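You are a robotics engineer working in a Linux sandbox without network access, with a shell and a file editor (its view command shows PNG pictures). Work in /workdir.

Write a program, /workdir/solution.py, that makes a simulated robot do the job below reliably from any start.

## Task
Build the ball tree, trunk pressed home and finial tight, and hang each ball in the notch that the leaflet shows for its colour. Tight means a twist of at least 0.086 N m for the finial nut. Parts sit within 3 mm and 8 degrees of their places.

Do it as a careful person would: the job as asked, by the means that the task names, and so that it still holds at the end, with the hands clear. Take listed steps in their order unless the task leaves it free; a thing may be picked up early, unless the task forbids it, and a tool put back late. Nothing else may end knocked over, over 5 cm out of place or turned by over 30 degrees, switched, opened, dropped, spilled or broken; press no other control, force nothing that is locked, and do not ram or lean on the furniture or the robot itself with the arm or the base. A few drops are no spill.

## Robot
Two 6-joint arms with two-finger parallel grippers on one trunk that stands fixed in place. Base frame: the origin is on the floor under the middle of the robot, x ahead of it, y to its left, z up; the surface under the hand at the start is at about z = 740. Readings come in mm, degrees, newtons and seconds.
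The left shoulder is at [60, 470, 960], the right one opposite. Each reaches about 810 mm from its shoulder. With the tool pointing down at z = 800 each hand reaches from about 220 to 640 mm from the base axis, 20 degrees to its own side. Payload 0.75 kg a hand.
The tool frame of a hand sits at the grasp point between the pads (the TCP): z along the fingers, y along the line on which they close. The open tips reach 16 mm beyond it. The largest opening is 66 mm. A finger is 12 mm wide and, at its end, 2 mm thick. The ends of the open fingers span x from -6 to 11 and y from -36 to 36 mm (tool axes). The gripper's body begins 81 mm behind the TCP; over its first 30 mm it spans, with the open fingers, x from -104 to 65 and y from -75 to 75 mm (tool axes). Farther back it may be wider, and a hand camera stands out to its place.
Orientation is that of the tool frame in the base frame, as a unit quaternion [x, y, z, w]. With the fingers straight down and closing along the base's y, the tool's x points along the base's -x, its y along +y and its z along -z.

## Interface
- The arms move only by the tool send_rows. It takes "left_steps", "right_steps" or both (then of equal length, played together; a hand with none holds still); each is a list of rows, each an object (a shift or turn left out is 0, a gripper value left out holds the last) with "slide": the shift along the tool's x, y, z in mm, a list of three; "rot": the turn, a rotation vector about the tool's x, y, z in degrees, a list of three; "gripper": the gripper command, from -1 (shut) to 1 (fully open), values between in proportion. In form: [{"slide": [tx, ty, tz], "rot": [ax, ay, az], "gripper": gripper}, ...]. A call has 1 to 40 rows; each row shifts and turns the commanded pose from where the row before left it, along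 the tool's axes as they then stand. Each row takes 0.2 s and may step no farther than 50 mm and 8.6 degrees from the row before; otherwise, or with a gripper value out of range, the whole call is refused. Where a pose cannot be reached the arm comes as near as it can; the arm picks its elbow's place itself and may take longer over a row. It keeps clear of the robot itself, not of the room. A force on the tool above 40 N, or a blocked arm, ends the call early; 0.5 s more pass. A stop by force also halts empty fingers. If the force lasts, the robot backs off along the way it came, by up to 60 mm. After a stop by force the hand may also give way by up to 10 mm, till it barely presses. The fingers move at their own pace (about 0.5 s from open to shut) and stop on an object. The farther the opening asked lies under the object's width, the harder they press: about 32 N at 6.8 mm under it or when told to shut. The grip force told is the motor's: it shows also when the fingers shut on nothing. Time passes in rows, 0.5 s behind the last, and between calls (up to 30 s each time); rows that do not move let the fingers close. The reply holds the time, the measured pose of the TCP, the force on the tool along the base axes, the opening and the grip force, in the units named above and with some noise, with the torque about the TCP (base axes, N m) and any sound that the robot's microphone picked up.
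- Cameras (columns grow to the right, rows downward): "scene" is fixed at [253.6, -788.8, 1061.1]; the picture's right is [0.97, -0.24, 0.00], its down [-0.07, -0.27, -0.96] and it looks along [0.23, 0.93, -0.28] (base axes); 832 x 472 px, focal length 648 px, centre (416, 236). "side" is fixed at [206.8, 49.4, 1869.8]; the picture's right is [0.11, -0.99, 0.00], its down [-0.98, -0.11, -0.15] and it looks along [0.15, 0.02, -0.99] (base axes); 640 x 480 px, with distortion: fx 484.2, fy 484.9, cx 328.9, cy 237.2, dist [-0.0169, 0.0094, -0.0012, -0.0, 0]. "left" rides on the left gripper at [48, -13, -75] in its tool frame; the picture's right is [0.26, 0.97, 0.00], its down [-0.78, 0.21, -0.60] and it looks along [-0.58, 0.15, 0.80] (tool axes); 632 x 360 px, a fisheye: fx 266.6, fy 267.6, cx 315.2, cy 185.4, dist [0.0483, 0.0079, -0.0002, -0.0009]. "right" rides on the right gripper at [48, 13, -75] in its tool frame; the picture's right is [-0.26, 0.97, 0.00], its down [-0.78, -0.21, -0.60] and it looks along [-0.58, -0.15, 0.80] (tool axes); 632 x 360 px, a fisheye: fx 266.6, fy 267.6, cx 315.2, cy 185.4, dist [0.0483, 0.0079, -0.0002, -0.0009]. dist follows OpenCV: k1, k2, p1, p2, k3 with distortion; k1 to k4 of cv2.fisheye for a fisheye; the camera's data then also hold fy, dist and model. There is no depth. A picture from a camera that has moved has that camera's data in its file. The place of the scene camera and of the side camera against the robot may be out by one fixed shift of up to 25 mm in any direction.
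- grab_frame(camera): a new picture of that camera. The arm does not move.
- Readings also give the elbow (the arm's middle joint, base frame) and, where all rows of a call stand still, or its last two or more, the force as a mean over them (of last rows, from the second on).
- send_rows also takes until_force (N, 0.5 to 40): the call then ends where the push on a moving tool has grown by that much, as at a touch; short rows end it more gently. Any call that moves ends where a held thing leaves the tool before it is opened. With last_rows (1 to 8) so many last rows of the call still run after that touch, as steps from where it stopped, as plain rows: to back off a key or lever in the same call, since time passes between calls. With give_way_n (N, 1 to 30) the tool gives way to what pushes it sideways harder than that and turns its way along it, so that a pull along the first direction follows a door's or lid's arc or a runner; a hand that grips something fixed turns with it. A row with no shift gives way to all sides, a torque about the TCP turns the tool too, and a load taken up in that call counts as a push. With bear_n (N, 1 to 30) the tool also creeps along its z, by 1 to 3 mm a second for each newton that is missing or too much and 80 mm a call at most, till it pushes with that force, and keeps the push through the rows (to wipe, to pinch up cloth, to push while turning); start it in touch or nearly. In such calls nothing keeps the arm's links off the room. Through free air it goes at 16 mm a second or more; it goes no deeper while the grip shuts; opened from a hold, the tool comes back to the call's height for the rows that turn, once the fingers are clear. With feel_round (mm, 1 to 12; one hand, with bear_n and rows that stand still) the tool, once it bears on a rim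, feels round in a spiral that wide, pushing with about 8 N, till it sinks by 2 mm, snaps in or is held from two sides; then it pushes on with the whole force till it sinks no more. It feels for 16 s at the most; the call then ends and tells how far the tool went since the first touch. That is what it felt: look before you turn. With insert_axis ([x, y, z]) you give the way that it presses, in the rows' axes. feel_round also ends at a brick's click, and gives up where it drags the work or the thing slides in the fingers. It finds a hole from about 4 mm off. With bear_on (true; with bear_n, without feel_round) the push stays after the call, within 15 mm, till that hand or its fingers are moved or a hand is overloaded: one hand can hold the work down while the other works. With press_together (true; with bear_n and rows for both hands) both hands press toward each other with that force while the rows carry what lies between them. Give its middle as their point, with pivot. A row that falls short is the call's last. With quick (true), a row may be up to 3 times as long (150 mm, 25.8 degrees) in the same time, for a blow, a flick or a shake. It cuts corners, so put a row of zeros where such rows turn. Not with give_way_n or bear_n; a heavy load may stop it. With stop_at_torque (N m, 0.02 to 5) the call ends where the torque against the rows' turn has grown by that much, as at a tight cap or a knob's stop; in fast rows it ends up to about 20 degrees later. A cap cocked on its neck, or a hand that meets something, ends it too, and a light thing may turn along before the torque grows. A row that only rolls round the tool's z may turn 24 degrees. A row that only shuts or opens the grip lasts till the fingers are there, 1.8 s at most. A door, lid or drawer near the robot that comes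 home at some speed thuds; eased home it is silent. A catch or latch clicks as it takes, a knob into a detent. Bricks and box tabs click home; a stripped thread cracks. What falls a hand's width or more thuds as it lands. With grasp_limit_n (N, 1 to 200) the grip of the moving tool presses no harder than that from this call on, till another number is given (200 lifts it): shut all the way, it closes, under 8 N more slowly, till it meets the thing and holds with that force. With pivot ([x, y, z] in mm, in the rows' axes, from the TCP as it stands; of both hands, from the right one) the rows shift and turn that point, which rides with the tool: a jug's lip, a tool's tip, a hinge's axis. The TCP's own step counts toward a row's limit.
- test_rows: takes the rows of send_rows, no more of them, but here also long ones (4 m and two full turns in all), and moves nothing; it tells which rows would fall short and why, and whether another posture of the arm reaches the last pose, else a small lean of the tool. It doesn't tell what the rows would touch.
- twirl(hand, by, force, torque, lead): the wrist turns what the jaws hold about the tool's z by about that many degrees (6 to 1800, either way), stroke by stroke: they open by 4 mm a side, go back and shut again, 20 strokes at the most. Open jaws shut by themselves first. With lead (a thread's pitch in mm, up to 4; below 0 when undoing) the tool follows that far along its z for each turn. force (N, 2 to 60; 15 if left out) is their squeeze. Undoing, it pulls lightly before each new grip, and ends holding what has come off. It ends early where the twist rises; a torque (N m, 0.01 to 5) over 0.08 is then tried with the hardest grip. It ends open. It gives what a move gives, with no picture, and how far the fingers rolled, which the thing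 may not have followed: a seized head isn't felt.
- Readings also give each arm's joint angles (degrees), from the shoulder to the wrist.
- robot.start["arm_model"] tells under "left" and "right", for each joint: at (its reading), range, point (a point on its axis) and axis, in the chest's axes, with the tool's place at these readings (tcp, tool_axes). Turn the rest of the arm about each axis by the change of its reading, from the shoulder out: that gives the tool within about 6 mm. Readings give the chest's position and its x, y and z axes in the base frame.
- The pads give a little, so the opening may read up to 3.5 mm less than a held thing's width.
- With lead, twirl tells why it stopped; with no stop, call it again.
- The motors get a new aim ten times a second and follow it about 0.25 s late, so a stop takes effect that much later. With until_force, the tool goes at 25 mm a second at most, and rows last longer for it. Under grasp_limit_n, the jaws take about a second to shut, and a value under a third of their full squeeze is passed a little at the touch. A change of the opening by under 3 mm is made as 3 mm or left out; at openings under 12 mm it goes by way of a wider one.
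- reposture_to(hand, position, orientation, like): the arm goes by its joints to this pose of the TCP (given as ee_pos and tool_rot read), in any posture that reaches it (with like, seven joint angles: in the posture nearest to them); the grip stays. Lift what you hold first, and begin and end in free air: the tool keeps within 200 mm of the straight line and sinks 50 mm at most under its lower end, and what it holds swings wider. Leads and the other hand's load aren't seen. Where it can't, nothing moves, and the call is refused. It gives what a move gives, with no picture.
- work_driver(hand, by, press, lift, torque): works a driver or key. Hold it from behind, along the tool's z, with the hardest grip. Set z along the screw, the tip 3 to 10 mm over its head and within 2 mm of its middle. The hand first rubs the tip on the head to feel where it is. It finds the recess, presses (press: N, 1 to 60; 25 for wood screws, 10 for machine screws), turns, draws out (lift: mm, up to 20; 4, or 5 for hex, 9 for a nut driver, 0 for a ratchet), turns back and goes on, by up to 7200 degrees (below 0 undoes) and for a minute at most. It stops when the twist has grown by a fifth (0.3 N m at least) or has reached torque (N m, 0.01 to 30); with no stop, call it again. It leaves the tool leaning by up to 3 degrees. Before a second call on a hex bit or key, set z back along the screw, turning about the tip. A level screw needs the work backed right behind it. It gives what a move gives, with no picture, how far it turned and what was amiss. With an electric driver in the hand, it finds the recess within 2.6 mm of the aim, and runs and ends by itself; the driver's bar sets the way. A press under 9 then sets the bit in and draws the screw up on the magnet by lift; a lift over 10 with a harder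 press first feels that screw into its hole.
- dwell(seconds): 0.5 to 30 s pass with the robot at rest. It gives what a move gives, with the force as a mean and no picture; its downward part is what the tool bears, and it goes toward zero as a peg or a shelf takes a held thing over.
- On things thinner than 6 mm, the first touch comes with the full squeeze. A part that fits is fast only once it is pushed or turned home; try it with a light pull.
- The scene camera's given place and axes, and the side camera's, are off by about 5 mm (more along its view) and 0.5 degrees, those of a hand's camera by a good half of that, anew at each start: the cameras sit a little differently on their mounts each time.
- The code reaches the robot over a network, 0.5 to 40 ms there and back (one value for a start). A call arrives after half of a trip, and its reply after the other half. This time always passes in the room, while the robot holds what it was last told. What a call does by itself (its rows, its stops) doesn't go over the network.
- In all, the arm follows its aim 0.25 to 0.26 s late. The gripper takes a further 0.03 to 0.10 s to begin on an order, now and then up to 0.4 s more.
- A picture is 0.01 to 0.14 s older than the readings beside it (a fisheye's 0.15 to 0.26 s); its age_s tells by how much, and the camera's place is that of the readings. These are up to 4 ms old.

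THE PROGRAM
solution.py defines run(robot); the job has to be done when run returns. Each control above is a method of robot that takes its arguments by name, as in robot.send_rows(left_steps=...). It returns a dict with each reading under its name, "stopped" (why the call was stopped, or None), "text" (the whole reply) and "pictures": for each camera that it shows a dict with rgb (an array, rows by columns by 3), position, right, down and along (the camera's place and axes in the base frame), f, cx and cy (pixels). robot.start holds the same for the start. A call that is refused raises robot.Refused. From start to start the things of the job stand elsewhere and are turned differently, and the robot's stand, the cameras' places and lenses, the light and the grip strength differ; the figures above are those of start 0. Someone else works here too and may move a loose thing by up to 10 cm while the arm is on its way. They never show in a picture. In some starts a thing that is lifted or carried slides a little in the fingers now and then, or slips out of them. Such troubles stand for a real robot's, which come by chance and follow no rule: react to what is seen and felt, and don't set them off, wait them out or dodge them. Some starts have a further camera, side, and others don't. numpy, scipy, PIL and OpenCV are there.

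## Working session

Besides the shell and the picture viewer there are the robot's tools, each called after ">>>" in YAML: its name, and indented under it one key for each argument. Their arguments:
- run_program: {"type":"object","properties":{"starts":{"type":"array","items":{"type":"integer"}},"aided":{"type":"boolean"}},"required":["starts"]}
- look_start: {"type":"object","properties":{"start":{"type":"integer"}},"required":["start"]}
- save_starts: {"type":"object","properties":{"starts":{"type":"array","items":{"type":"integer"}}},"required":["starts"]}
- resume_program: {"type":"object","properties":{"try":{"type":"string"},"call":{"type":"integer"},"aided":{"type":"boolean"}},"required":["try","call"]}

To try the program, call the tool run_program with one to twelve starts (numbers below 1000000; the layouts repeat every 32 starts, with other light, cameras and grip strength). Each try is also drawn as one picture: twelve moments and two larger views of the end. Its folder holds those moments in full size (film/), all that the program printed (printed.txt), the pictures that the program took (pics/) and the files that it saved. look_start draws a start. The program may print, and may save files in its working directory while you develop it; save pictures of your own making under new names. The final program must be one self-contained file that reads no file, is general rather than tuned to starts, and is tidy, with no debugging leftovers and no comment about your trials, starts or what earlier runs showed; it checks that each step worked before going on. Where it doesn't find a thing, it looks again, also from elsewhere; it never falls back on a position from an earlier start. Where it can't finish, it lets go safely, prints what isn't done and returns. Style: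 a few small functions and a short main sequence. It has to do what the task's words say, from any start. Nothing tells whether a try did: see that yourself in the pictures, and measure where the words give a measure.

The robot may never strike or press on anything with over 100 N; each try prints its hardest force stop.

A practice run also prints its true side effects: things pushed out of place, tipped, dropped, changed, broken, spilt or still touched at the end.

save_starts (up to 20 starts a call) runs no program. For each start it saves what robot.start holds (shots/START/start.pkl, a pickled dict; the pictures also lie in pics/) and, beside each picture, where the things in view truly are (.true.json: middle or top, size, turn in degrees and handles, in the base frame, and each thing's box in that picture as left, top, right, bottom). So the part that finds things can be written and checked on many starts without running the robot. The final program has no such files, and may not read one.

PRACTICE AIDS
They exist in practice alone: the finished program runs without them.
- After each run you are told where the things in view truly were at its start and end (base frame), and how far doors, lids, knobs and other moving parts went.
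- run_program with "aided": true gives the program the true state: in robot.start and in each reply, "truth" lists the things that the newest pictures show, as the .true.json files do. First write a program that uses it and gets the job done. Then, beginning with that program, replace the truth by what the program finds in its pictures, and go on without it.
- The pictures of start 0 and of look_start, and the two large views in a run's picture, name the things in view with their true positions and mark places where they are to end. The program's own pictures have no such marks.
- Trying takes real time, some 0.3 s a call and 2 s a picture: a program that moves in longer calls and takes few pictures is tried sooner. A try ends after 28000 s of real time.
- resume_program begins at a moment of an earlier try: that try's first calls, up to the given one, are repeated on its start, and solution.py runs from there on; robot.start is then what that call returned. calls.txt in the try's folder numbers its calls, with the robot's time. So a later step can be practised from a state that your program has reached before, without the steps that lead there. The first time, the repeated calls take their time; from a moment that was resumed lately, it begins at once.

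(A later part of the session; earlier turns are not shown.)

```bash
cd /workdir && cat src/60_plan.py src/70_look.py
```

```text
# ---------------------------------------------------------------- planning a move

APPROACH, LIFT = 45, 32
LOWER_ARM, LOWER_BEAD, UPPER_ARM, UPPER_BEAD, NUT_LOOSE, NUT_TIGHT = 103, 126, 149, 172, 207, 201.5
ALL_ROUND = np.arange(0, 360, 7.5)


class Grips:
    """Tool poses, in a thing's frame, that pinch it at a point along one of some lines, so deep in the fingers."""

    def __init__(self, point, lines, depth, width, opening, force=200, cost=0, swings=ALL_ROUND, off_centre=2):
        across = frame(np.array(lines, float), -Z + 1e-3 * X) @ about(X, 90) @ about(Y, 90)
        self.poses = product(shift(point), across, about(Y, swings), shift([-off_centre, 0, -depth]))
        self.point, self.width, self.opening, self.force, self.cost = point, width, opening, force, cost


def ring_lines(rolls):
    return np.concatenate([axis(about(X, rolls), 1) * side for side in (-1, 1)])


SHANK_GRIPS = Grips(Z * 130, spokes(4), 6, 10, 36)
PRESS_GRIPS = Grips(Z * 135, spokes(4), 6, 10, 36, swings=range(-16, 17, 8))
SHALLOW_SHANK_GRIPS = Grips(Z * 110, spokes(4), 12, 10, 36, cost=30)
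SHANK_TOP_GRIPS = Grips(Z * 175, spokes(4), 6, 10, 36, swings=range(-32, 33, 8))
TREE_GRIPS = Grips(Z * UPPER_BEAD, spokes(24), 6, 40, 58, swings=range(-24, 25, 8))
HUB_GRIPS = Grips(Z * 2, [Y, -Y], 11.5, 26, 44)
SLANTED_HUB_GRIPS = Grips(Z * 3, axis(about(X, [-16, -8, 8, 16, 164, 172, 188, 196]), 1), 14, 26, 38, cost=30)
BEAD_GRIPS = Grips(0 * Z, spokes(24), 6, 40, 58)
NUT_GRIPS = Grips(0 * Z, spokes(24), 8, 26, 44)
NUT_END_GRIPS = Grips(Z * 3.5, [Z, -Z], 13, 35, 48, cost=20)
NUT_TOP_GRIPS = Grips(0 * Z, spokes(24), 8, 26, 44, swings=0, off_centre=0)
RING_GRIPS = Grips(0 * Z, ring_lines([-30, -15, 0, 15, 30]), 6, 29.5, 46, 16)
SPHERE_GRIPS = Grips(-Z * RING_UP, axis(product(about(Z, range(0, 360, 15)), about(Y, range(-60, 61, 20))), 0), 7, 42, 58,
                     20, cost=10)
HANDLES = {TRUNK: [SHANK_GRIPS, SHALLOW_SHANK_GRIPS], ARM: [HUB_GRIPS, SLANTED_HUB_GRIPS], BEAD: [BEAD_GRIPS], NUT: [NUT_GRIPS, NUT_END_GRIPS],
           **{kind: [RING_GRIPS, SPHERE_GRIPS] for kind in BALL_KINDS}}


class Places:
    """Poses at which a thing may be let go: any of the sites, in the holder's frame, with any of the turns.

    The entry lists offsets from the site, in its frame, through which the lead point of the thing comes in.
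    If it is guided, the holder leads the thing from the second offset on.
    """

    def __init__(self, holder, sites, turns, entry, handles, costs=0, lead=0 * Z, guided=False):
        self.holder, self.sites, self.turns, self.entry = holder, product(sites), product(turns), np.array(entry, float)
        self.handles, self.lead, self.guided = handles, lead, guided
        self.costs = np.broadcast_to(costs, (len(self.sites), len(self.turns)))

    def site(self, index):
        return (self.holder.pose if self.holder else np.eye(4)) @ self.sites[index]

    def way_in(self, index, tool):
        """The poses along the entry for a tool pose that is given in the site's frame."""
        return self.site(index)[..., None, :, :] @ shift(self.entry) @ tool[..., None, :, :]


Plan = collections.namedtuple("Plan", "cost hand grips grip places site turn")


def lean_cost(poses):
    lean = angle(axis(poses, 2), -Z)
    return np.where(lean < 62, .4 * lean + np.maximum(lean - 38, 0), np.inf)


def effort(hand, poses):
    """How awkward the poses are for a hand; infinite where it cannot reach."""
    slack = hand.slack(poses)
    return np.where(slack > .5, lean_cost(poses) + 1.5 * np.maximum(18 - slack, 0), np.inf)


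def free_along(hand, paths, opening, room):
    """The least gap along each path of poses; negative where a path is blocked."""
    gaps = np.full(len(paths), 6.0)
    for k in range(paths.shape[1]):
        alive = gaps > 0
        gaps[alive] = np.minimum(gaps[alive], hand.clearance(paths[alive, k], opening, room, 3, 6) - 1)
    return gaps


def way_out(thing):
    """The shifts that take a thing out of where it is."""
    if not thing.seat:
        return np.array([Z * LIFT])
    places, index = thing.seat
    return placed(places.site(index), places.entry[-2::-1]) - at(thing.pose)


def grip_costs(hand, pose, grips, room, exits=np.zeros((0, 3))):
    """The cost of each grip on a thing at this pose; infinite where the hand cannot come in and leave."""
    tools = pose @ grips.poses
    costs = effort(hand, tools) + grips.cost
    alive = np.isfinite(costs)
    backs = tools[alive, None] @ shift(np.outer([0, 15, 30, APPROACH], -Z))
    gaps = free_along(hand, backs, grips.opening, room)
    paths = np.concatenate([backs, shift(exits) @ tools[alive, None]], 1)
    costs[alive] = np.where(gaps > 0, effort(hand, paths).max(1) + grips.cost + 6 - gaps, np.inf)
    return costs


def best_put(scene, thing, hand, grips, holds, hold_costs, places):
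    """The cheapest plan that takes a thing to one of the places with one of the given holds, or None."""
    tools = places.turns @ holds[:, None]
    hopes = (hold_costs[:, None] + places.costs.min(0) + lean_cost(tools)).ravel()
    g, m = np.unravel_index(np.argsort(hopes)[:min(np.isfinite(hopes).sum(), 200_000 // len(places.sites))], tools.shape[:2])
    n, k = np.nonzero(np.isfinite(places.costs[:, m]))
    g, m = g[k], m[k]
    ends = places.site(n) @ tools[g, m]
    costs = hold_costs[g] + places.costs[n, m] + effort(hand, ends) + .03 * abs(hand.joints(ends) - hand.q).sum(-1)
    host = [part for part in places.holder.family if part.kind not in BALL_KINDS] if places.holder else []
    room, load_room = scene.room(thing.family), scene.room(thing.family + host, floor=0)
    order = np.argsort(costs)[:np.isfinite(costs).sum()]
    for i in np.array_split(order, len(order) // 150 + 1):
        paths = places.way_in(n[i], tools[g[i], m[i]])
        backs = paths[:, -1:] @ shift(np.outer([0, 20, APPROACH], -Z))
        costs[i] += effort(hand, np.concatenate([paths, backs], 1)).max(1) - effort(hand, ends[i])
        gaps = free_along(hand, backs, grips.opening, room)
        alive = (gaps > 0) & np.isfinite(costs[i])
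        i, paths, gaps = i[alive], paths[alive], gaps[alive]
        steps = np.concatenate([paths[:, 1:], paths[:, 1:] / 2 + paths[:, :-1] / 2, paths[:, :1]], 1)
        gaps = np.minimum(gaps, free_along(hand, steps, grips.width, room))
        loads = placed(paths @ inverse(holds[g[i]])[:, None], thing.bulk)
        gaps = np.minimum(gaps, load_room.distance(loads, 12).min((1, 2), initial=6) - 1)
        if (gaps > 0).any():
            totals = np.where(gaps > 0, costs[i] + 6 - gaps, np.inf)
            j = totals.argmin()
            return Plan(totals[j], hand, grips, holds[g[i[j]]], places, n[i[j]], places.turns[m[i[j]]])


def plan_move(scene, thing, places):
    """The cheapest plan that takes a thing to the places, with its present grip if it is held; or None."""
    plans = []
    for hand, grips in itertools.product(scene.hands, places.handles):
        if thing.holder is hand and hand.grips is grips:
            plans.append(best_put(scene, thing, hand, grips, inverse(thing.local)[None], np.zeros(1), places))
        elif thing.holder not in scene.hands:
            room = scene.room(aim=thing)
            costs = grip_costs(hand, thing.pose, grips, room, way_out(thing))
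            keep = np.isfinite(costs)
            plans.append(best_put(scene, thing, hand, grips, grips.poses[keep], costs[keep], places))
    return min(filter(None, plans), key=lambda plan: plan.cost, default=None)


# ---------------------------------------------------------------- the places

INNER, OUTER, BAR_TIP, NOTCH_DEPTH = 70, 122, 140, 1


def socket(holder):
    return Places(holder, np.eye(4), about(Z, range(0, 360, 90)), np.outer([55, TENON + 4, TENON - 8, 3], Z), HANDLES[TRUNK],
                  lead=-Z * TENON, guided=True)


def on_trunk(base, height, half, turns, grips):
    """The place for a part that is threaded on the trunk. It is let go as low as the stud allows."""
    lows = np.array([STUD_TOP + 25, STUD_TOP + 3, SHANK_TOP - 8, max(STUD_TOP - 82, height - half + 1)])
    entry = np.outer(lows + half - height, Z)
    return Places(base, shift(Z * height), turns, entry, [grips], lead=-Z * half, guided=True)


def on_stud(base):
    return Places(base, shift(Z * NUT_LOOSE), about(Z, ALL_ROUND), np.outer([35, 9, -.5], Z), [NUT_TOP_GRIPS],
                  lead=-Z * 14, guided=True)


def notches(arm, radius, sides):
    """The places of a ball that hangs at this radius from the trunk. It may be threaded on a little askew."""
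    yaws, pitches, rolls = np.array(list(itertools.product((-12, 0, 12), range(-21, 22, 7), range(-30, 31, 15)))).T
    turns = product(about(Z, yaws) @ about(Y, pitches) @ about(X, rolls), about(Z, [0, 180]))
    sites = product(about(Z, sides), shift([radius, 0, NOTCH_DEPTH - RING_BORE]))
    entry = [[BAR_TIP + 22 - radius, 0, 11.5], [0, 0, 11.5], [0, 0, 2.5]]
    return Places(arm, sites, turns, entry, [RING_GRIPS], np.repeat(abs(yaws) + .7 * abs(pitches) + .7 * abs(rolls), 2))


def free_spots(scene, thing, radius, step=30):
    """Points on the table with a free circle of this radius round them."""
    inland = cv2.distanceTransform(np.pad(scene.top.astype(np.uint8), 1), cv2.DIST_L2, 3)[1:-1, 1:-1] * CELL
    every = slice(None, None, int(step / CELL))
    spots = GRID[every, every][inland[every, every] > radius + 20]
    others = np.concatenate([other.points for other in scene.things if other not in thing.family])
    return spots[cKDTree(others * FLAT).query(spots * FLAT)[0] > radius]


def remoteness(hand, points):
    reach = hand.range(points)
    return .1 * abs(reach - 400) + .4 * np.maximum(reach - 540, 0)


def tilts(angles):
    turns = [about(Z, np.arange(0, 360, 15)) if not tilt else
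             product(about(Z, np.arange(0, 360, 15)), turn(spokes(8) * tilt)) for tilt in angles]
    return np.concatenate(turns)


def on_table(scene, thing, spots, level, turns, costs):
    turns = turns @ shift(-thing.kind.middle)
    costs = costs + np.where(norm((spots - at(thing.rest)) * FLAT) < 40, np.inf, 0)[:, None]
    return Places(None, shift(spots + Z * level), turns, np.outer([35, 6, .5], Z), HANDLES[thing.kind], costs,
                  thing.kind.middle)


def in_holes(scene, ball, holder, holes, bore, angles):
    """The places of a ball that stands in one of the holes of the board or the block."""
    sites, turns = shift(holes + Z * np.sqrt(BALL ** 2 - bore ** 2)), tilts(angles)
    where = placed(holder.pose, holes)
    taken = np.min([norm((where - other.middle) * FLAT) for other in scene.things if other is not holder], 0) < 35
    costs = np.where(taken, np.inf, remoteness(scene.hands[0], where))[:, None] + angle(axis(turns, 2), Z)
    return Places(holder, sites, turns @ shift(-ball.kind.middle), np.outer([40, 14, 1], Z), HANDLES[ball.kind], costs,
                  ball.kind.middle)


def upright_stopovers(scene, thing):
    """Places where the thing stands upright and the left hand can take it well."""
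    if thing.kind is TRUNK:
        return [socket(scene.block)]
    ball, left = thing.kind in BALL_KINDS, scene.hands[0]
    spots = free_spots(scene, thing, 45 if thing.kind is not ARM else 25)
    spots = spots[(left.range(spots) < 640) & (norm((spots - scene.base.middle) * FLAT) > (230 if ball else 0))]
    turns = tilts([0, 8, 16] if thing.kind is NUT else [0])
    costs = remoteness(left, spots)[:, None] + angle(axis(turns, 2), Z) + 25 * ball
    found = [on_table(scene, thing, spots, TAIL if ball else thing.kind.level, turns, costs)]
    if ball:
        found += [in_holes(scene, thing, scene.board, BOARD_HOLES, 10.8, [0, 7, 14]),
                  in_holes(scene, thing, scene.block, np.zeros((1, 3)), 7.2, [0, 5])]
    return found


def lying_stopovers(scene, thing):
    """Places where the thing lies as it does now, but so that a hand can come from the end that is to be on top."""
    if angle(axis(thing.rest, 2), Z) < 45:
        return []
    spots = free_spots(scene, thing, 62 if thing.kind is not TRUNK else 110, 45)
    turns = about(Z, np.arange(0, 360, 15)) @ put_at(thing.rest, 0 * Z)
    tools = shift(spots + Z * 20)[:, None] @ downward(heading(-axis(turns, 2)), 50)
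    costs = np.full(tools.shape[:2], 200.0)
    for hand, extra in zip(scene.hands, (0, 15)):
        alive = hand.slack(tools) > 10
        clear = hand.clearance(tools[alive], OPEN, scene.room([thing], floor=0), limit=12) > 10
        costs[alive] = np.minimum(costs[alive], np.where(clear, extra + remoteness(hand, at(tools[alive])), 200))
    return [on_table(scene, thing, spots, placed(thing.rest, thing.kind.middle)[2] - TABLE, turns, costs)]


def station_costs(scene, spots, yaws):
    """How hard it is for the left hand to work round the tree at these spots, with its lower arm at these yaws."""
    left = scene.hands[0]
    space = np.minimum(spots[:, 0] - Room.PLATFORM[0] + 30, cKDTree(scene.walls * FLAT).query(spots * FLAT)[0])
    reach = left.range(spots)
    costs = (np.interp(reach, [0, 280, 360, 420, 490, 620, 900], [2000, 40, 0, 0, 35, 200 if scene.bare else 3000, 9000])
             + np.interp(space, [0, 195, 250], [2000, 55, 0]))[:, None]
    best = left.bearing(spots) + np.interp(reach, [450, 550], [60, 45])
    costs = costs + 1.5 * abs((yaws - best[:, None] + 90) % 180 - 90)
    for thing in scene.things:
        if thing.kind in BALL_KINDS and not scene.bare:
            costs += .5 * np.maximum(235 - norm((thing.middle - spots) * FLAT), 0)[:, None]
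        elif thing.kind in (ARM, BEAD, NUT) and not thing.holder:
            offsets = np.sort(abs(placed(about(Z, -yaws), thing.middle - spots)[..., :2])).swapaxes(0, 1)
            costs += 4 * np.maximum(105 - norm((offsets - [0, BAR_TIP]).clip(0)), 0)
    return costs


def stations(scene, grips):
    """The places for the tree. While it is bare, the table is crowded and it had best stay about where it is."""
    here, yaws = scene.base.middle * FLAT + Z * TABLE, np.arange(0, 360, 5)
    spots = np.r_[[here], free_spots(scene, scene.base, 84, 15)]
    costs = station_costs(scene, spots, yaws) + (.6 if scene.bare else .03) * norm(spots - here)[:, None]
    return Places(None, shift(spots + Z * BASE_HIGH), about(Z, yaws), np.outer([20, 6, 0], Z), [grips],
                  np.where(costs < costs.min() + 80, costs, np.inf))


def cheapest_plan(scene, thing, choices):
    return min(filter(None, (plan_move(scene, thing, places) for places in choices)), key=lambda plan: plan.cost,
               default=None)


def next_move(scene, thing, goals):
    """A plan that takes a thing to one of the goals, or else to where it can be taken up better; or None."""
    return (cheapest_plan(scene, thing, goals) or cheapest_plan(scene, thing, upright_stopovers(scene, thing))
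            or cheapest_plan(scene, thing, lying_stopovers(scene, thing)))


# ---------------------------------------------------------------- keeping track of things

WIDE = (14, 10, 7, 5, 3, 2, 2)


SLIDES = product(shift(np.outer([0, 2.5, 5, 8, -2.5], Z)), about(Y, [0, 4, -4]))
SLIPS = product(shift([0 * X, 6 * X, -6 * X, 6 * Z, 12 * Z]), about(Y, range(-60, 61, 12)))


def refit_load(view, hand):
    """Finds how the load sits in the fingers. That it has slid or turned is believed only on good evidence."""
    load = hand.load
    pivot = put_at(hand.pose, placed(load.pose, hand.grips.point))
    best = Fit([view], load.outline, load.pose, [2, .7, 2, .7, 1, .7], WIDE[2:], pivot)
    for changes, margin in ((SLIDES, .06), (SLIPS, .15)):
        fit = max((Fit([view], load.outline, start, [3, .7, 3, 3, 6, 3], WIDE[1:], pivot)
                   for start in pivot @ changes @ inverse(pivot) @ load.pose), key=lambda fit: fit.score)
        best = fit if fit.score > best.score + margin else best
        if best.score > load.mark:
            break
    if best.score > load.mark - .1:
        load.pose = best.pose


def look(hand):
    """A view in which the hand's load, if any, has been found and masked."""
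    view = hand.look()
    if hand.load:
        if hand.width < hand.grips.width - 7:
            raise Trouble("the %s slipped out of the fingers" % hand.load.kind.name)
        refit_load(view, hand)
        for member in hand.load.family:
            draw_hull(view.hidden, view.project(member.points))
    return view


def sight(views, thing):
    """Corrects the pose of a thing, and of what it is part of. Tells whether it is where it should be."""
    root = thing.root
    if root.kind in SUPPORTS:
        root.level()
    spread = [3, 3, 2, .6, .6, 2] if root.kind in SUPPORTS else [3, 3, 1.5, 2, 2, 5]
    change = Fit(views, root.outline, root.pose, spread, WIDE).pose @ inverse(root.pose)
    if all(Fit(views, member.own_outline, change @ member.pose, [.5] * 6, (3, 2)).score < member.kind.mark - .1
           for member in root.family if member is root or member.kind in (TRUNK, ARM)):
        return False
    root.pose = change @ root.pose
    if thing.kind is ARM and thing.holder:
        thing.pose = Fit(views, thing.outline, thing.pose, [.7, .7, .7, .5, .5, 3], WIDE).pose
    return True


def close_views(scene, point):
    """Two views of a point from different sides."""
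    left, right = scene.hands
    hand, views = left if left.range(point) < max(640, right.range(point)) else right, []
    for _ in range(2):
        scene.go(hand, hand.viewpoint(point, scene.room(), views), OPEN)
        views.append(look(hand))
    return views


def fit_on_entry(views, thing):
    """The best fit of a thing at its seat or anywhere on its way in."""
    places, site = thing.seat
    offsets = np.r_[places.entry[1:], [0 * Z]]
    offsets = np.concatenate([np.linspace(a, b, int(norm(b - a) / 5) + 2) for a, b in zip(offsets, offsets[1:])])
    starts = put_at(thing.pose, placed(places.site(site), offsets))
    if thing.kind in BALL_KINDS:
        return locate_ball(views, product(put_at(places.site(site), at(starts)), about(Z, [-15, 0, 15])))
    fits = [Fit(views, thing.outline, start, [1, 1, 2, 2, 2, 4], WIDE[3:]) for start in starts]
    return max(fits, key=lambda fit: fit.score - .002 * norm(at(fit.pose) - at(places.site(site))))


def examine(scene, thing):
    """Finds the exact pose of a thing that is not held."""
    views = close_views(scene, thing.middle)
    if thing.holder or thing.kind in SUPPORTS:
        if not sight(views, thing.root):
            scene.stale = True
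            raise Trouble("the %s is not where it was" % thing.root.kind.name)
        if not thing.seat:
            return
        fit = fit_on_entry(views, thing)
    else:
        along = axis(thing.pose, 2 if thing.kind is TRUNK else 0)
        fit = locate(thing.kind, views, thing.middle, heading(along) if thing.kind in (ARM, TRUNK) else 0)
    if fit.score < thing.mark:
        thing.give_to(None)
        thing.seat, scene.stale = None, True
        raise Trouble("the %s is not where it was" % thing.kind.name)
    thing.pose = thing.rest = fit.pose


def look_again(scene):
    """Surveys the table anew, since something has moved."""
    views = []
    for hand in sorted(scene.hands, key=lambda hand: hand.parked):
        scene.make_way_for(hand)
        room = Room([scene.walls, brick([200, -700, 850], [800, 900, 850], 15)],
                    [thing.points for thing in scene.things if not thing.root.holder])
        views += survey_views(hand, room, look)
    known = []
    for thing in sorted(scene.things, key=lambda thing: thing.kind not in SUPPORTS):
        if thing.holder:
            continue
        if thing.kind not in SUPPORTS or not sight(best_views(views, thing.middle), thing):
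            place, yaw, likeness = search(thing.kind, views, scene.top, known)
            if likeness > .25:
                thing.pose = thing.rest = locate(thing.kind, best_views(views, place), place, yaw).pose
        known += thing.family
    scene.stale = False
```

```bash
cd /workdir && cat src/80_moves.py src/90_job.py; cat dev/tail.py dev/dry.py dev/dry2.py dev/mk.sh
```

```text
# ---------------------------------------------------------------- taking and putting

def take(scene, thing, hand, grips, grip):
    """Closes a hand on a thing."""
    scene.go(hand, thing.pose @ grip @ shift(-Z * APPROACH), grips.opening, thing)
    if not sight([look(hand)], thing):
        raise Trouble("the %s is not where it was" % thing.kind.name)
    for back in (20, 0):
        pose = thing.pose @ grip @ shift(-Z * back)
        hand.line(pose)
        hand.trim(at(pose))
    hand.grip(0, grips.force)
    if abs(hand.width - grips.width + 1) > 4.5:
        raise Trouble("the fingers missed the %s" % thing.kind.name)
    hand.grips = grips


def hold(hand, thing):
    """Notes that a thing is between the fingers, which have drawn it to their middle."""
    thing.rest = thing.pose
    thing.give_to(hand)
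    thing.local = shift(-Y * placed(thing.local, hand.grips.point)) @ thing.local
    thing.seat = None


def pick(scene, thing, plan):
    hand = plan.hand
    take(scene, thing, hand, plan.grips, plan.grip)
    path = shift(way_out(thing)) @ hand.pose
    hold(hand, thing)
    hand.line(*path, step=10)
    look(hand)


def miss(plan, thing, offset):
    """By how much the lead point of the held thing is off an offset from its place."""
    goal = plan.places.site(plan.site) @ shift(offset) @ plan.turn
    return placed(thing.pose, plan.places.lead) - placed(goal, plan.places.lead)


def carry_to(plan, thing, offset, trim=True):
    """Moves the held thing straight to an offset from its place."""
    hand, lead = plan.hand, plan.places.lead
    goal = plan.places.site(plan.site) @ shift(offset) @ plan.turn
    hand.line(goal @ inverse(thing.local), step=8, free=trim)
    if trim:
        hand.trim(placed(goal, lead), placed(thing.local, lead))


def slides_in(plan, thing, aside):
    """Tries the guided part of the entry a little aside. Where the thing is caught it comes up again."""
    entry = plan.places.entry + aside
    carry_to(plan, thing, entry[1])
    for offset in entry[2:]:
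        carry_to(plan, thing, offset, False)
        look(plan.hand)
        if miss(plan, thing, offset)[2] > 4.5:
            carry_to(plan, thing, entry[1], False)
            return False
    return True


def enter(scene, thing, plan, passed):
    """Takes the held thing along the entry, with a look at the first two offsets. Notes the offsets passed."""
    places = plan.places
    for offset in places.entry[:2]:
        carry_to(plan, thing, offset)
        view = look(plan.hand)
        if places.holder and not sight([view], places.holder):
            scene.stale = True
            raise Trouble("the %s is not where it was" % places.holder.kind.name)
        carry_to(plan, thing, offset)
        passed.append(offset)
    if not places.guided:
        carry_to(plan, thing, places.entry[-1], False)
    elif not any(slides_in(plan, thing, aside) for aside in np.r_[[0 * Z], 2.7 * spokes(6), 5 * spokes(12)[1::2]]):
        raise Trouble("the %s does not go in" % thing.kind.name)


def put(scene, thing, plan):
    hand, places, passed = plan.hand, plan.places, []
    scene.go(hand, places.site(plan.site) @ shift(places.entry[0]) @ plan.turn @ inverse(thing.local))
    try:
        enter(scene, thing, plan, passed)
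    except Trouble:
        for offset in reversed(passed):
            carry_to(plan, thing, offset, False)
        raise
    hand.release(plan.grips.opening)
    thing.pose = thing.rest = places.site(plan.site) @ plan.turn
    back_off(hand)


def back_off(hand):
    hand.line(hand.pose @ shift(-Z * APPROACH), step=10)


def recover(scene):
    """Notes what has been dropped, and frees the empty hands."""
    for hand in scene.hands:
        if hand.load and hand.width < hand.grips.width - 7:
            load = hand.load
            hand.release(hand.grips.opening)
            load.pose, scene.stale = put_at(load.rest, at(load.pose) * FLAT + at(load.rest) * Z), True
        if not hand.load and not hand.parked:
            hand.release(max(hand.width, 44))
            if hand.clearance(hand.pose, hand.width, scene.room()) < 15:
                back_off(hand)


def persist(scene, step, tries=6):
    """Repeats a step until it tells that it is done, so long as it does not meet trouble too often."""
    for _ in range(4 * tries):
        try:
            if scene.stale:
                look_again(scene)
            if step():
                return
        except Trouble as trouble:
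            tries -= 1
            print("Trouble: %s." % trouble)
            recover(scene)
            if not tries:
                raise
    raise Trouble("no way to go on was found")


def seated(thing):
    return bool(thing.seat) and norm(at(thing.pose) - at(thing.seat[0].site(thing.seat[1]))) < 5


def move_once(scene, thing, plan, goals=()):
    """Makes the next move of a plan: takes the thing up, or puts it down."""
    if not thing.holder or thing.holder is not plan.hand:
        return pick(scene, thing, plan)
    put(scene, thing, plan)
    if plan.places.holder and (plan.places in goals or thing.kind is TRUNK):
        thing.give_to(plan.places.holder)
        thing.seat = plan.places, plan.site


def move_aside(scene, thing):
    """Moves the nearest loose neighbour that can be moved away from a thing."""
    for other in sorted(scene.loose(*PARTS), key=lambda other: norm(other.middle - thing.middle))[1:4]:
        if norm(other.middle - thing.middle) < 200 and next_move(scene, other, []):
            examine(scene, other)
            for _ in range(2):
                plan = next_move(scene, other, [])
                if not plan:
                    raise Trouble("the %s is in the way" % other.kind.name)
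                move_once(scene, other, plan)
            return
    raise Trouble("the hands cannot get at the %s" % thing.kind.name)


def bring(scene, thing, *goals):
    """Takes a thing to one of the goals, by way of stopovers if need be, and sees that it is there."""
    def step():
        if thing.holder not in scene.hands:
            examine(scene, thing)
            if seated(thing) and thing.seat[0] in goals:
                return True
        plan = next_move(scene, thing, goals)
        if plan:
            move_once(scene, thing, plan, goals)
        elif thing.holder in scene.hands:
            raise Trouble("there is no place for the %s" % thing.kind.name)
        else:
            move_aside(scene, thing)

    persist(scene, step)
    if thing.kind not in BALL_KINDS:
        yaw = heading(axis(thing.local, 0)) if thing.kind is ARM else 90 * round(heading(axis(thing.local, 0)) / 90)
        thing.local = thing.seat[0].sites[0] @ about(Z, yaw)


# ---------------------------------------------------------------- the job

def take_in_place(scene, thing, grips):
    """Closes the left hand on a thing that stays where it is."""
    hand = scene.hands[0]
    costs = grip_costs(hand, thing.pose, grips, scene.room(aim=thing))
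    if not np.isfinite(costs).any():
        raise Trouble("the hand cannot get at the %s" % thing.kind.name)
    take(scene, thing, hand, grips, grips.poses[costs.argmin()])
    return hand


def press_home(scene):
    """Presses the trunk into its socket. It is home if the base comes up with it."""
    base = scene.base
    hand = take_in_place(scene, base, PRESS_GRIPS)
    hand.send(shift(np.outer(np.arange(1, 41), -1.2 * Z)) @ hand.command, free=False, until_force=32)
    hold(hand, base)
    hand.line(shift(Z * 12) @ hand.pose, step=3, free=False)
    view = hand.look()
    fit = max((Fit([view], base_outline, pose, [2, 2, 3, 1, 1, 1], WIDE[2:]) for pose in (base.pose, base.rest)),
              key=lambda fit: fit.score)
    if norm(at(fit.pose) - at(base.pose)) > norm(at(fit.pose) - at(base.rest)):
        hand.line(shift(-Z * 10) @ hand.pose, step=3, free=False)
        hand.release(PRESS_GRIPS.opening)
        base.level()
        raise Trouble("the trunk is still loose")
    return True


def move_tree(scene, grips):
    """Moves the tree if there is a much better place for it."""
    base = scene.base

    def step():
        if not base.holder:
            examine(scene, base)
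        places = stations(scene, grips)
        if not base.holder:
            now = station_costs(scene, base.middle[None], heading(axis(base.pose, 0))[None])
            if now < places.costs.min() + 25:
                return True
        plan = plan_move(scene, base, places)
        if not plan:
            raise Trouble("there is no place for the tree")
        move_once(scene, base, plan)
        return not base.holder

    persist(scene, step)


def screw_stroke(hand, nut, twists):
    """Turns the gripped nut on as far as the wrist goes, and notes the twists. Tells whether it is tight."""
    while hand.q[5] < JOINT_HIGH[5] - 25:
        hand.send([shift(-Z * 16 / 360) @ hand.command @ about(Z, 16)], free=False)
        twists.append(-hand.twist)
        rise = np.array(twists[-3:]) - np.median(twists[:12])
        if len(twists) > 12 and (rise.min() > .12 or rise[-2:].min() > .19):
            return True
    return False


def tighten(scene, nut):
    """Screws the finial down stroke by stroke, with a slight push, until it holds well over the twist asked for."""
    hand, twists = take_in_place(scene, nut, NUT_TOP_GRIPS), []
    for _ in range(14):
        hand.grip(NUT_TOP_GRIPS.opening)
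        hand.send([hand.command @ about(Z, (-150 - hand.q[5]) * k / 2) for k in (1, 2)], free=False)
        hand.trim(placed(nut.pose, Z * 8))
        hand.grip(0)
        if abs(hand.width - NUT_TOP_GRIPS.width + 1) > 4.5:
            raise Trouble("the fingers missed the finial")
        hand.send([shift(-Z * 3) @ hand.command], free=False)
        tight = screw_stroke(hand, nut, twists)
        nut.local = put_at(nut.local, Z * max(NUT_LOOSE - len(twists) * 16 / 360, NUT_TIGHT))
        if tight:
            hand.grip(NUT_TOP_GRIPS.opening)
            back_off(hand)
            return True
    raise Trouble("the finial does not get tight")


def build_tree(scene):
    """Builds the tree as the leaflet shows. Returns its lower and its upper arm."""
    base, quarters = scene.base, np.arange(0, 360, 90)
    persist(scene, lambda: examine(scene, base) or True)
    bring(scene, scene.trunk, socket(base))
    persist(scene, lambda: press_home(scene))
    move_tree(scene, PRESS_GRIPS)
    lower = scene.loose(ARM)[0]
    bring(scene, lower, on_trunk(base, LOWER_ARM, HUB_HIGH / 2, about(Z, quarters[::2]), HUB_GRIPS))
    bring(scene, scene.loose(BEAD)[0], on_trunk(base, LOWER_BEAD, BEAD_HIGH / 2, about(Z, quarters), BEAD_GRIPS))
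    upper = scene.loose(ARM)[0]
    bring(scene, upper, on_trunk(base, UPPER_ARM, HUB_HIGH / 2, about(Z, quarters[1::2]), HUB_GRIPS))
    move_tree(scene, SHANK_TOP_GRIPS)
    bring(scene, scene.loose(BEAD)[0], on_trunk(base, UPPER_BEAD, BEAD_HIGH / 2, about(Z, quarters), BEAD_GRIPS))
    nut = scene.loose(NUT)[0]
    bring(scene, nut, on_stud(base))
    persist(scene, lambda: tighten(scene, nut))
    move_tree(scene, TREE_GRIPS)
    return lower, upper


def hang_balls(scene, lower, upper):
    """Hangs the balls as the leaflet shows, the inner ones first."""
    for colour, arm, radius in (("red", lower, INNER), ("blue", upper, INNER),
                                ("cream", lower, OUTER), ("yellow", upper, OUTER)):
        free = [notches(arm, radius, [side]) for side in (0, 180)]
        while free:
            ball = scene.loose(BALLS[colour])[0]
            bring(scene, ball, *free)
            free.remove(ball.seat[0])


def run(robot):
    hands = [Hand(robot, side) for side in SHOULDER]
    try:
        scene = Scene(hands)
        hang_balls(scene, *build_tree(scene))
        for hand in hands:
            hand.park(scene.room())
        print("The tree is built and all balls hang.")
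    except Trouble as trouble:
        print("Not done: %s." % trouble)


# ================================================================ practice harness
import os, pickle, time, traceback
np.set_printoptions(suppress=True, precision=1, linewidth=200)
class Logged:
    def __init__(s, robot):
        s._r = robot; s.start = robot.start; s.Refused = robot.Refused; s._f = open('log.pk', 'wb'); s.n = 0; s._w('start', {}, robot.start)
        s.truth = robot.start.get('truth'); s.out = open('out.txt', 'w'); s.t = 0; s.scene = None; s.cpu = time.process_time()
    def _w(s, name, k, r):
        r = dict(r); r['pictures'] = {c: dict(p, rgb=cv2.imencode('.png', p['rgb'])[1]) for c, p in r['pictures'].items()}
        pickle.dump((name, k, r), s._f); s._f.flush()
    def note(s, **k): pickle.dump(('note', k, {}), s._f); s._f.flush()
    def say(s, *a): _print('[%d %ds]' % (s.n, s.t), *a, file=s.out, flush=True)
    def __getattr__(s, name):
        def call(**k):
            if name == 'grab_frame' and s.scene: s.note(state=_state(s.scene))
            r = getattr(s._r, name)(**k); s.n += 1; s._w(name, k, r); s.truth = r.get('truth') or s.truth; s.t = r.get('time', s.t)
            if r.get('stopped'): s.say('STOP', r['stopped'], r['left_contact_force'], r['right_contact_force'])
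            for key in r:
                if 'sound' in key or 'heard' in key: s.say('SOUND', r[key])
            return r
        return call
_print = print
_LIMIT = 3
def print(*a):
    _R.say('>>', *a); _print(*a); _R.troubles = _R.__dict__.get('troubles', 0) + 1
    if _R.troubles >= _LIMIT and a[0].startswith('Trouble'): raise _Enough()
class _Enough(Exception): pass
def _state(sc):
    ix = lambda h: None if h is None else h.side if isinstance(h, Hand) else sc.things.index(h)
    return dict(things=[(t.kind.name, ix(t.holder), t.local.copy(), t.rest.copy()) for t in sc.things],
                hands=[dict(errors=h.errors.copy(), tones=h.table_tones, grips=[k for k, v in globals().items() if v is h.grips and v is not None and k.isupper()]) for h in sc.hands])
def _show(p): return '%s x%.0f z(%.0f>%.0f)' % (at(p), heading(axis(p, 0)), heading(axis(p, 2)), angle(axis(p, 2), Z))
def _true(t):
    word = {'arm': 'notched', 'trunk': 'tree trunk'}.get(t.kind.name, t.kind.name)
    c = placed(t.pose, Z * {'base': -14, 'trunk': 90, 'finial': 3.5, 'board': -10, 'block': -13}.get(t.kind.name, -27 if t.kind in BALL_KINDS else 0))
    L = [u for u in _R.truth or [] if word in u['name']]
    if not L: return ''
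    u = min(L, key=lambda u: norm(u['centre'] - c)); return 'true%+.0f%+.0f%+.0f y%d t%d' % (*(u['centre'] - c), u['yaw'], u['tilt'])
def _name(v): return next(k for k, w in globals().items() if w is v and k.isupper())
_fits = []
_fit_init = Fit.__init__
def _fi(self, *a, **k): _fit_init(self, *a, **k); _fits.append(self); del _fits[:-200]
Fit.__init__ = _fi
def _wrap(name, after=None, before=None):
    f = globals()[name]
    def g(*a, **k):
        pre = before(*a, **k) if before else None
        r = f(*a, **k)
        if after: after(r, pre, *a, **k)
        return r
    globals()[name] = g
def _delta(a, b): return '%s %.1fdeg' % (at(b) - at(a), norm(turn_vector(inverse(a) @ b)))
def _pre_load(view, hand): _fits.clear(); return hand.load.local
_wrap('refit_load', lambda r, pre, view, hand: _R.say('   load', '%.2f max%.2f/%d' % (_fits[0].score, max(f.score for f in _fits), len(_fits)), _delta(pre, hand.load.local), 'w%.1f' % hand.width, _true(hand.load)), _pre_load)
def _pre_sight(views, t): _fits.clear(); return t.pose
_wrap('sight', lambda r, pre, views, t: _R.say('   sight', t.kind.name, ' '.join('%.2f/%.1f' % (f.score, f.seen) for f in _fits), _delta(pre, t.pose), '' if r else 'FAILED'), _pre_sight)
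_wrap('fit_on_entry', lambda r, pre, views, t: _R.say('   entry %.2f' % r.score, placed(inverse(t.seat[0].site(t.seat[1])), at(r.pose))))
_wrap('locate', lambda r, pre, kind, views, *a: _R.scene and _R.say('   locate', kind.name, '%.2f' % r.score, _show(r.pose)))
_wrap('examine', lambda r, pre, sc, t: _R.say('  examined', t.kind.name, _true(t)))
def _lean(p): return angle(axis(p, 2), -Z)
def _plan(sc, t, p):
    end = p.places.site(p.site) @ p.turn
    return '%s %s %s cost%.0f lean%.0f>%.0f to %s %s' % (t.kind.name, p.hand.side, _name(p.grips), p.cost, _lean(t.pose @ p.grip), _lean(end @ p.grip), p.places.holder.kind.name if p.places.holder else 'table', _show(end))
_wrap('pick', lambda r, pre, sc, t, p: _R.say('  picked', _true(t)), lambda sc, t, p: _R.say(' PICK', _plan(sc, t, p)))
_wrap('put', None, lambda sc, t, p: _R.say(' PUT', _plan(sc, t, p)))
_wrap('carry_to', lambda r, pre, p, t, o, trim=True: (not trim or norm(miss(p, t, o)) > 1) and _R.say('   carry', o, miss(p, t, o), p.hand.force))
_wrap('slides_in', lambda r, pre, p, t, a: r or _R.say('   CAUGHT', a))
_wrap('look_again', None, lambda sc: _R.say('LOOK AGAIN'))
_wrap('screw_stroke', lambda r, pre, h, n, tw: _R.say('   twists', len(tw), ' '.join('%d' % (100 * x) for x in tw[pre:]), h.force, _true(n)), lambda h, n, tw: len(tw))
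for _n in ('bring', 'press_home', 'move_tree', 'tighten', 'move_aside'):
    _wrap(_n, None, lambda sc, *a, _n=_n: _R.say(_n.upper(), a[0].kind.name if a and isinstance(a[0], Thing) else '', 'cpu%d' % (time.process_time() - _R.cpu)))
_scene_init = Scene.__init__
def _si(self, hands):
    _scene_init(self, hands); _R.scene = self; _R.note(top=self.top, walls=self.walls, state=_state(self))
    _R.say('SCENE miss %.2f' % self.miss, *[h.errors for h in hands])
Scene.__init__ = _si
_run = run
def run(robot):
    global _R
    _R = Logged(robot)
    try: _run(_R)
    except _Enough: pass
    except Exception: _R.say('CRASH', traceback.format_exc()[-900:]); raise
    finally: _R.say('END cpu%d' % (time.process_time() - _R.cpu))
import sys; sys.path.insert(0,'/workdir/dev')
from lib import *
START=pickle.load(open('/workdir/shots/0/start.pkl','rb'))
def fake(s,seed=0):
    rng=np.random.default_rng(s+100*seed); rb=Stub(); rb.start=START; sc=Scene.__new__(Scene); sc.hands=[Hand(rb,h) for h in SHOULDER]; sc.things=T=true_things(TRUTH0[str(s)]); sc.lost=set()
    sc.base,sc.board,sc.block,sc.trunk=[[t for t in T if t.kind is k][0] for k in (BASE,BOARD,BLOCK,TRUNK)]; sc.trunk.give_to(sc.block)
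    b=sc.board.middle; x0=min(b[0]-165,min(t.middle[0] for t in T)-18); lx=max(b[0]+200,max(t.middle[0] for t in T if t.middle[1]<b[1]+260)+70)
    top=(GRID[...,0]>x0)&(GRID[...,0]<x0+700)&(GRID[...,1]>b[1]-380)&(GRID[...,1]<b[1]+860)&~((GRID[...,0]>lx)&(GRID[...,1]<b[1]+170))
    top=top.astype(np.uint8); border=cv2.morphologyEx(top,cv2.MORPH_GRADIENT,np.ones((4,4)))*(GRID[...,0]>x0+10)*(GRID[...,1]>b[1]-370)
    feet=GRID[::3,::3][border[::3,::3]>0]; sc.walls=np.concatenate([feet+(Z+.4*X)*h for h in range(0,420,10)]); sc.top=top>0
    for t in T:
        if t.kind in BALL_KINDS and t.tilt>45:
            c=t.middle*FLAT+Z*761; R0=put_at(t.pose,0*Z); O=Room([u.points for u in T if u is not t],floor=0); best=-99
            for i in range(40):
                p=t.kind.posed(c,about(Z,rng.uniform(0,360))@R0); g=O.distance(placed(p,RING_POINTS)).min()
                if g>best: best=g; t.pose=p
                if g>-3: break
    return sc
def lean(p): return angle(axis(p,2),-Z)
def apply(sc,t,p):
    pick=t.pose@p.grip; t.give_to(None); pl=p.places; t.pose=shift(-placed(put_at(pl.site(p.site),0*Z),pl.entry[-1]))@p.path[-1]@inverse(p.grip)
    return '%s%d>%d'%(p.hand.side[0],lean(pick),lean(p.path[-1]))
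def why(sc,t):
    print('   WHY',t.kind.name,t.middle,show(t.pose),'ranges',[int(h.range(t.middle)) for h in sc.hands],'near',[(u.kind.name[:5],int(cKDTree(u.points).query(t.points)[0].min())) for u in sorted([u for u in sc.things if u is not t],key=lambda u:cKDTree(u.points).query(t.points)[0].min())[:4]],'wall',int(cKDTree(sc.walls).query(t.middle)[0]))
    for h in sc.hands:
        for g in HANDLES[t.kind]:
            e=effort(h,t.pose@g.poses); c=grip_costs(h,t.pose,g,sc.room(aim=t),way_out(t)); c0=grip_costs(h,t.pose,g,Room([],[t.points]),way_out(t))
            if np.isfinite(e).any(): print('      ',h.side,g.width,'reach',np.isfinite(e).sum(),'alone',np.isfinite(c0).sum(),'free',np.isfinite(c).sum())
def plot(sc,name='/workdir/v/a.png'):
    im=np.full((750,1300,3),255,np.uint8); P=lambda p:np.c_[800-p[:,1],900-p[:,0]].astype(int)
    for u in P(sc.walls[sc.walls[:,2]<745]): cv2.circle(im,tuple(u.tolist()),1,(0,0,0),-1)
    col={'wood':(60,120,180),'green':(0,160,0),'red':(0,0,220),'blue':(200,50,0),'cream':(160,160,160),'yellow':(0,200,220)}
    for t in sc.things:
        for u in P(t.points): cv2.circle(im,tuple(u.tolist()),1,col[t.kind.colour],-1)
    if name: cv2.imwrite(name,im)
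    return im
import sys; sys.path.insert(0,'/workdir/dev')
from dry import *
PL=[]; BAD=[]
def do(sc,t,goal,log):
    for k in range(3):
        G=goal()
        t.rest=t.pose; p=next_move(sc,t,G) if t.kind is not BASE else cheapest_plan(sc,t,G)
        if not p: log.append('NOPLAN'); BAD.append(1); why(sc,t); PL.append(plot(sc,None)); return None
        pick=t.pose@p.grip; t.give_to(None); t.pose=p.places.site(p.site)@p.turn
        kind='' if p.places in G else 'H' if p.places.holder else 'T' if t.tilt<45 else 'L'
        log.append('%s%d>%d%s'%(p.hand.side[0],lean(pick),lean(t.pose@p.grip),kind))
        if p.places in G: t.give_to(p.places.holder); return p
    log.append('CYCLE'); BAD.append(1)
def job(s,seed=0):
    sc=fake(s,seed); out=[]; L=sc.hands[0]; t0=time.time(); BAD.clear()
    def step(name,t,goal):
        log=[]; p=do(sc,t,goal,log); out.append(name+':'+','.join(log)); return p
    def cost(): return station_costs(sc,sc.base.middle[None],np.array([heading(axis(sc.base.pose,0))]))[0,0]
    of=lambda k:sorted([t for t in sc.things if t.kind is k],key=lambda t:norm(t.middle-sc.base.middle))
    step('tr',sc.trunk,lambda:[socket(sc.base)])
    step('mv',sc.base,lambda:[stations(sc,PRESS_GRIPS)]); out.append('c%d r%d'%(cost(),L.range(sc.base.middle)))
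    A,B=of(ARM),of(BEAD)
    step('a',A[0],lambda:[on_trunk(sc.base,LOWER_ARM,7,about(Z,[0,180]),HUB_GRIPS)])
    step('b',B[0],lambda:[on_trunk(sc.base,LOWER_BEAD,16,about(Z,range(0,360,90)),BEAD_GRIPS)])
    step('a',A[1],lambda:[on_trunk(sc.base,UPPER_ARM,7,about(Z,[90,270]),HUB_GRIPS)])
    def mv(g):
        c=cost(); best=stations(sc,g).costs.min(); out.append('c%d/%d'%(c,best))
        if c>best+25: step('mv',sc.base,lambda:[stations(sc,g)])
        out.append('r%d'%L.range(sc.base.middle))
    mv(SHANK_TOP_GRIPS)
    step('b',B[1],lambda:[on_trunk(sc.base,UPPER_BEAD,16,about(Z,range(0,360,90)),BEAD_GRIPS)])
    step('n',of(NUT)[0],lambda:[on_stud(sc.base)])
    if not np.isfinite(grip_costs(L,of(NUT)[0].pose,NUT_TOP_GRIPS,sc.room(aim=of(NUT)[0]))).any(): out.append('NOTIGHT')
    mv(TREE_GRIPS)
    out.append('@%d,%d'%tuple(sc.base.middle[:2]))
    for col,arm,r in () if BAD or 'T' in sys.argv else (('red',A[0],70),('blue',A[1],70),('cream',A[0],122),('yellow',A[1],122)):
        sides=[0,180]
        for t in of(BALLS[col]):
            p=step(col[0].upper()+('_' if t.tilt>45 else ''),t,lambda:[notches(arm,r,sides)])
            if p: sides.pop(p.site)
    print(s,' '.join(out),'%.0fs'%(time.time()-t0),flush=True)
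if __name__=='__main__':
    for s in eval(sys.argv[1]): job(s,0)
    if PL: mont(PL[:6],2,scale=.6,rgb=False)
#!/bin/bash
cd /workdir; cat src/*.py > solution.py; [ "$1" = final ] || cat dev/tail.py >> solution.py; python3 -c "import solution" && wc -l solution.py
```

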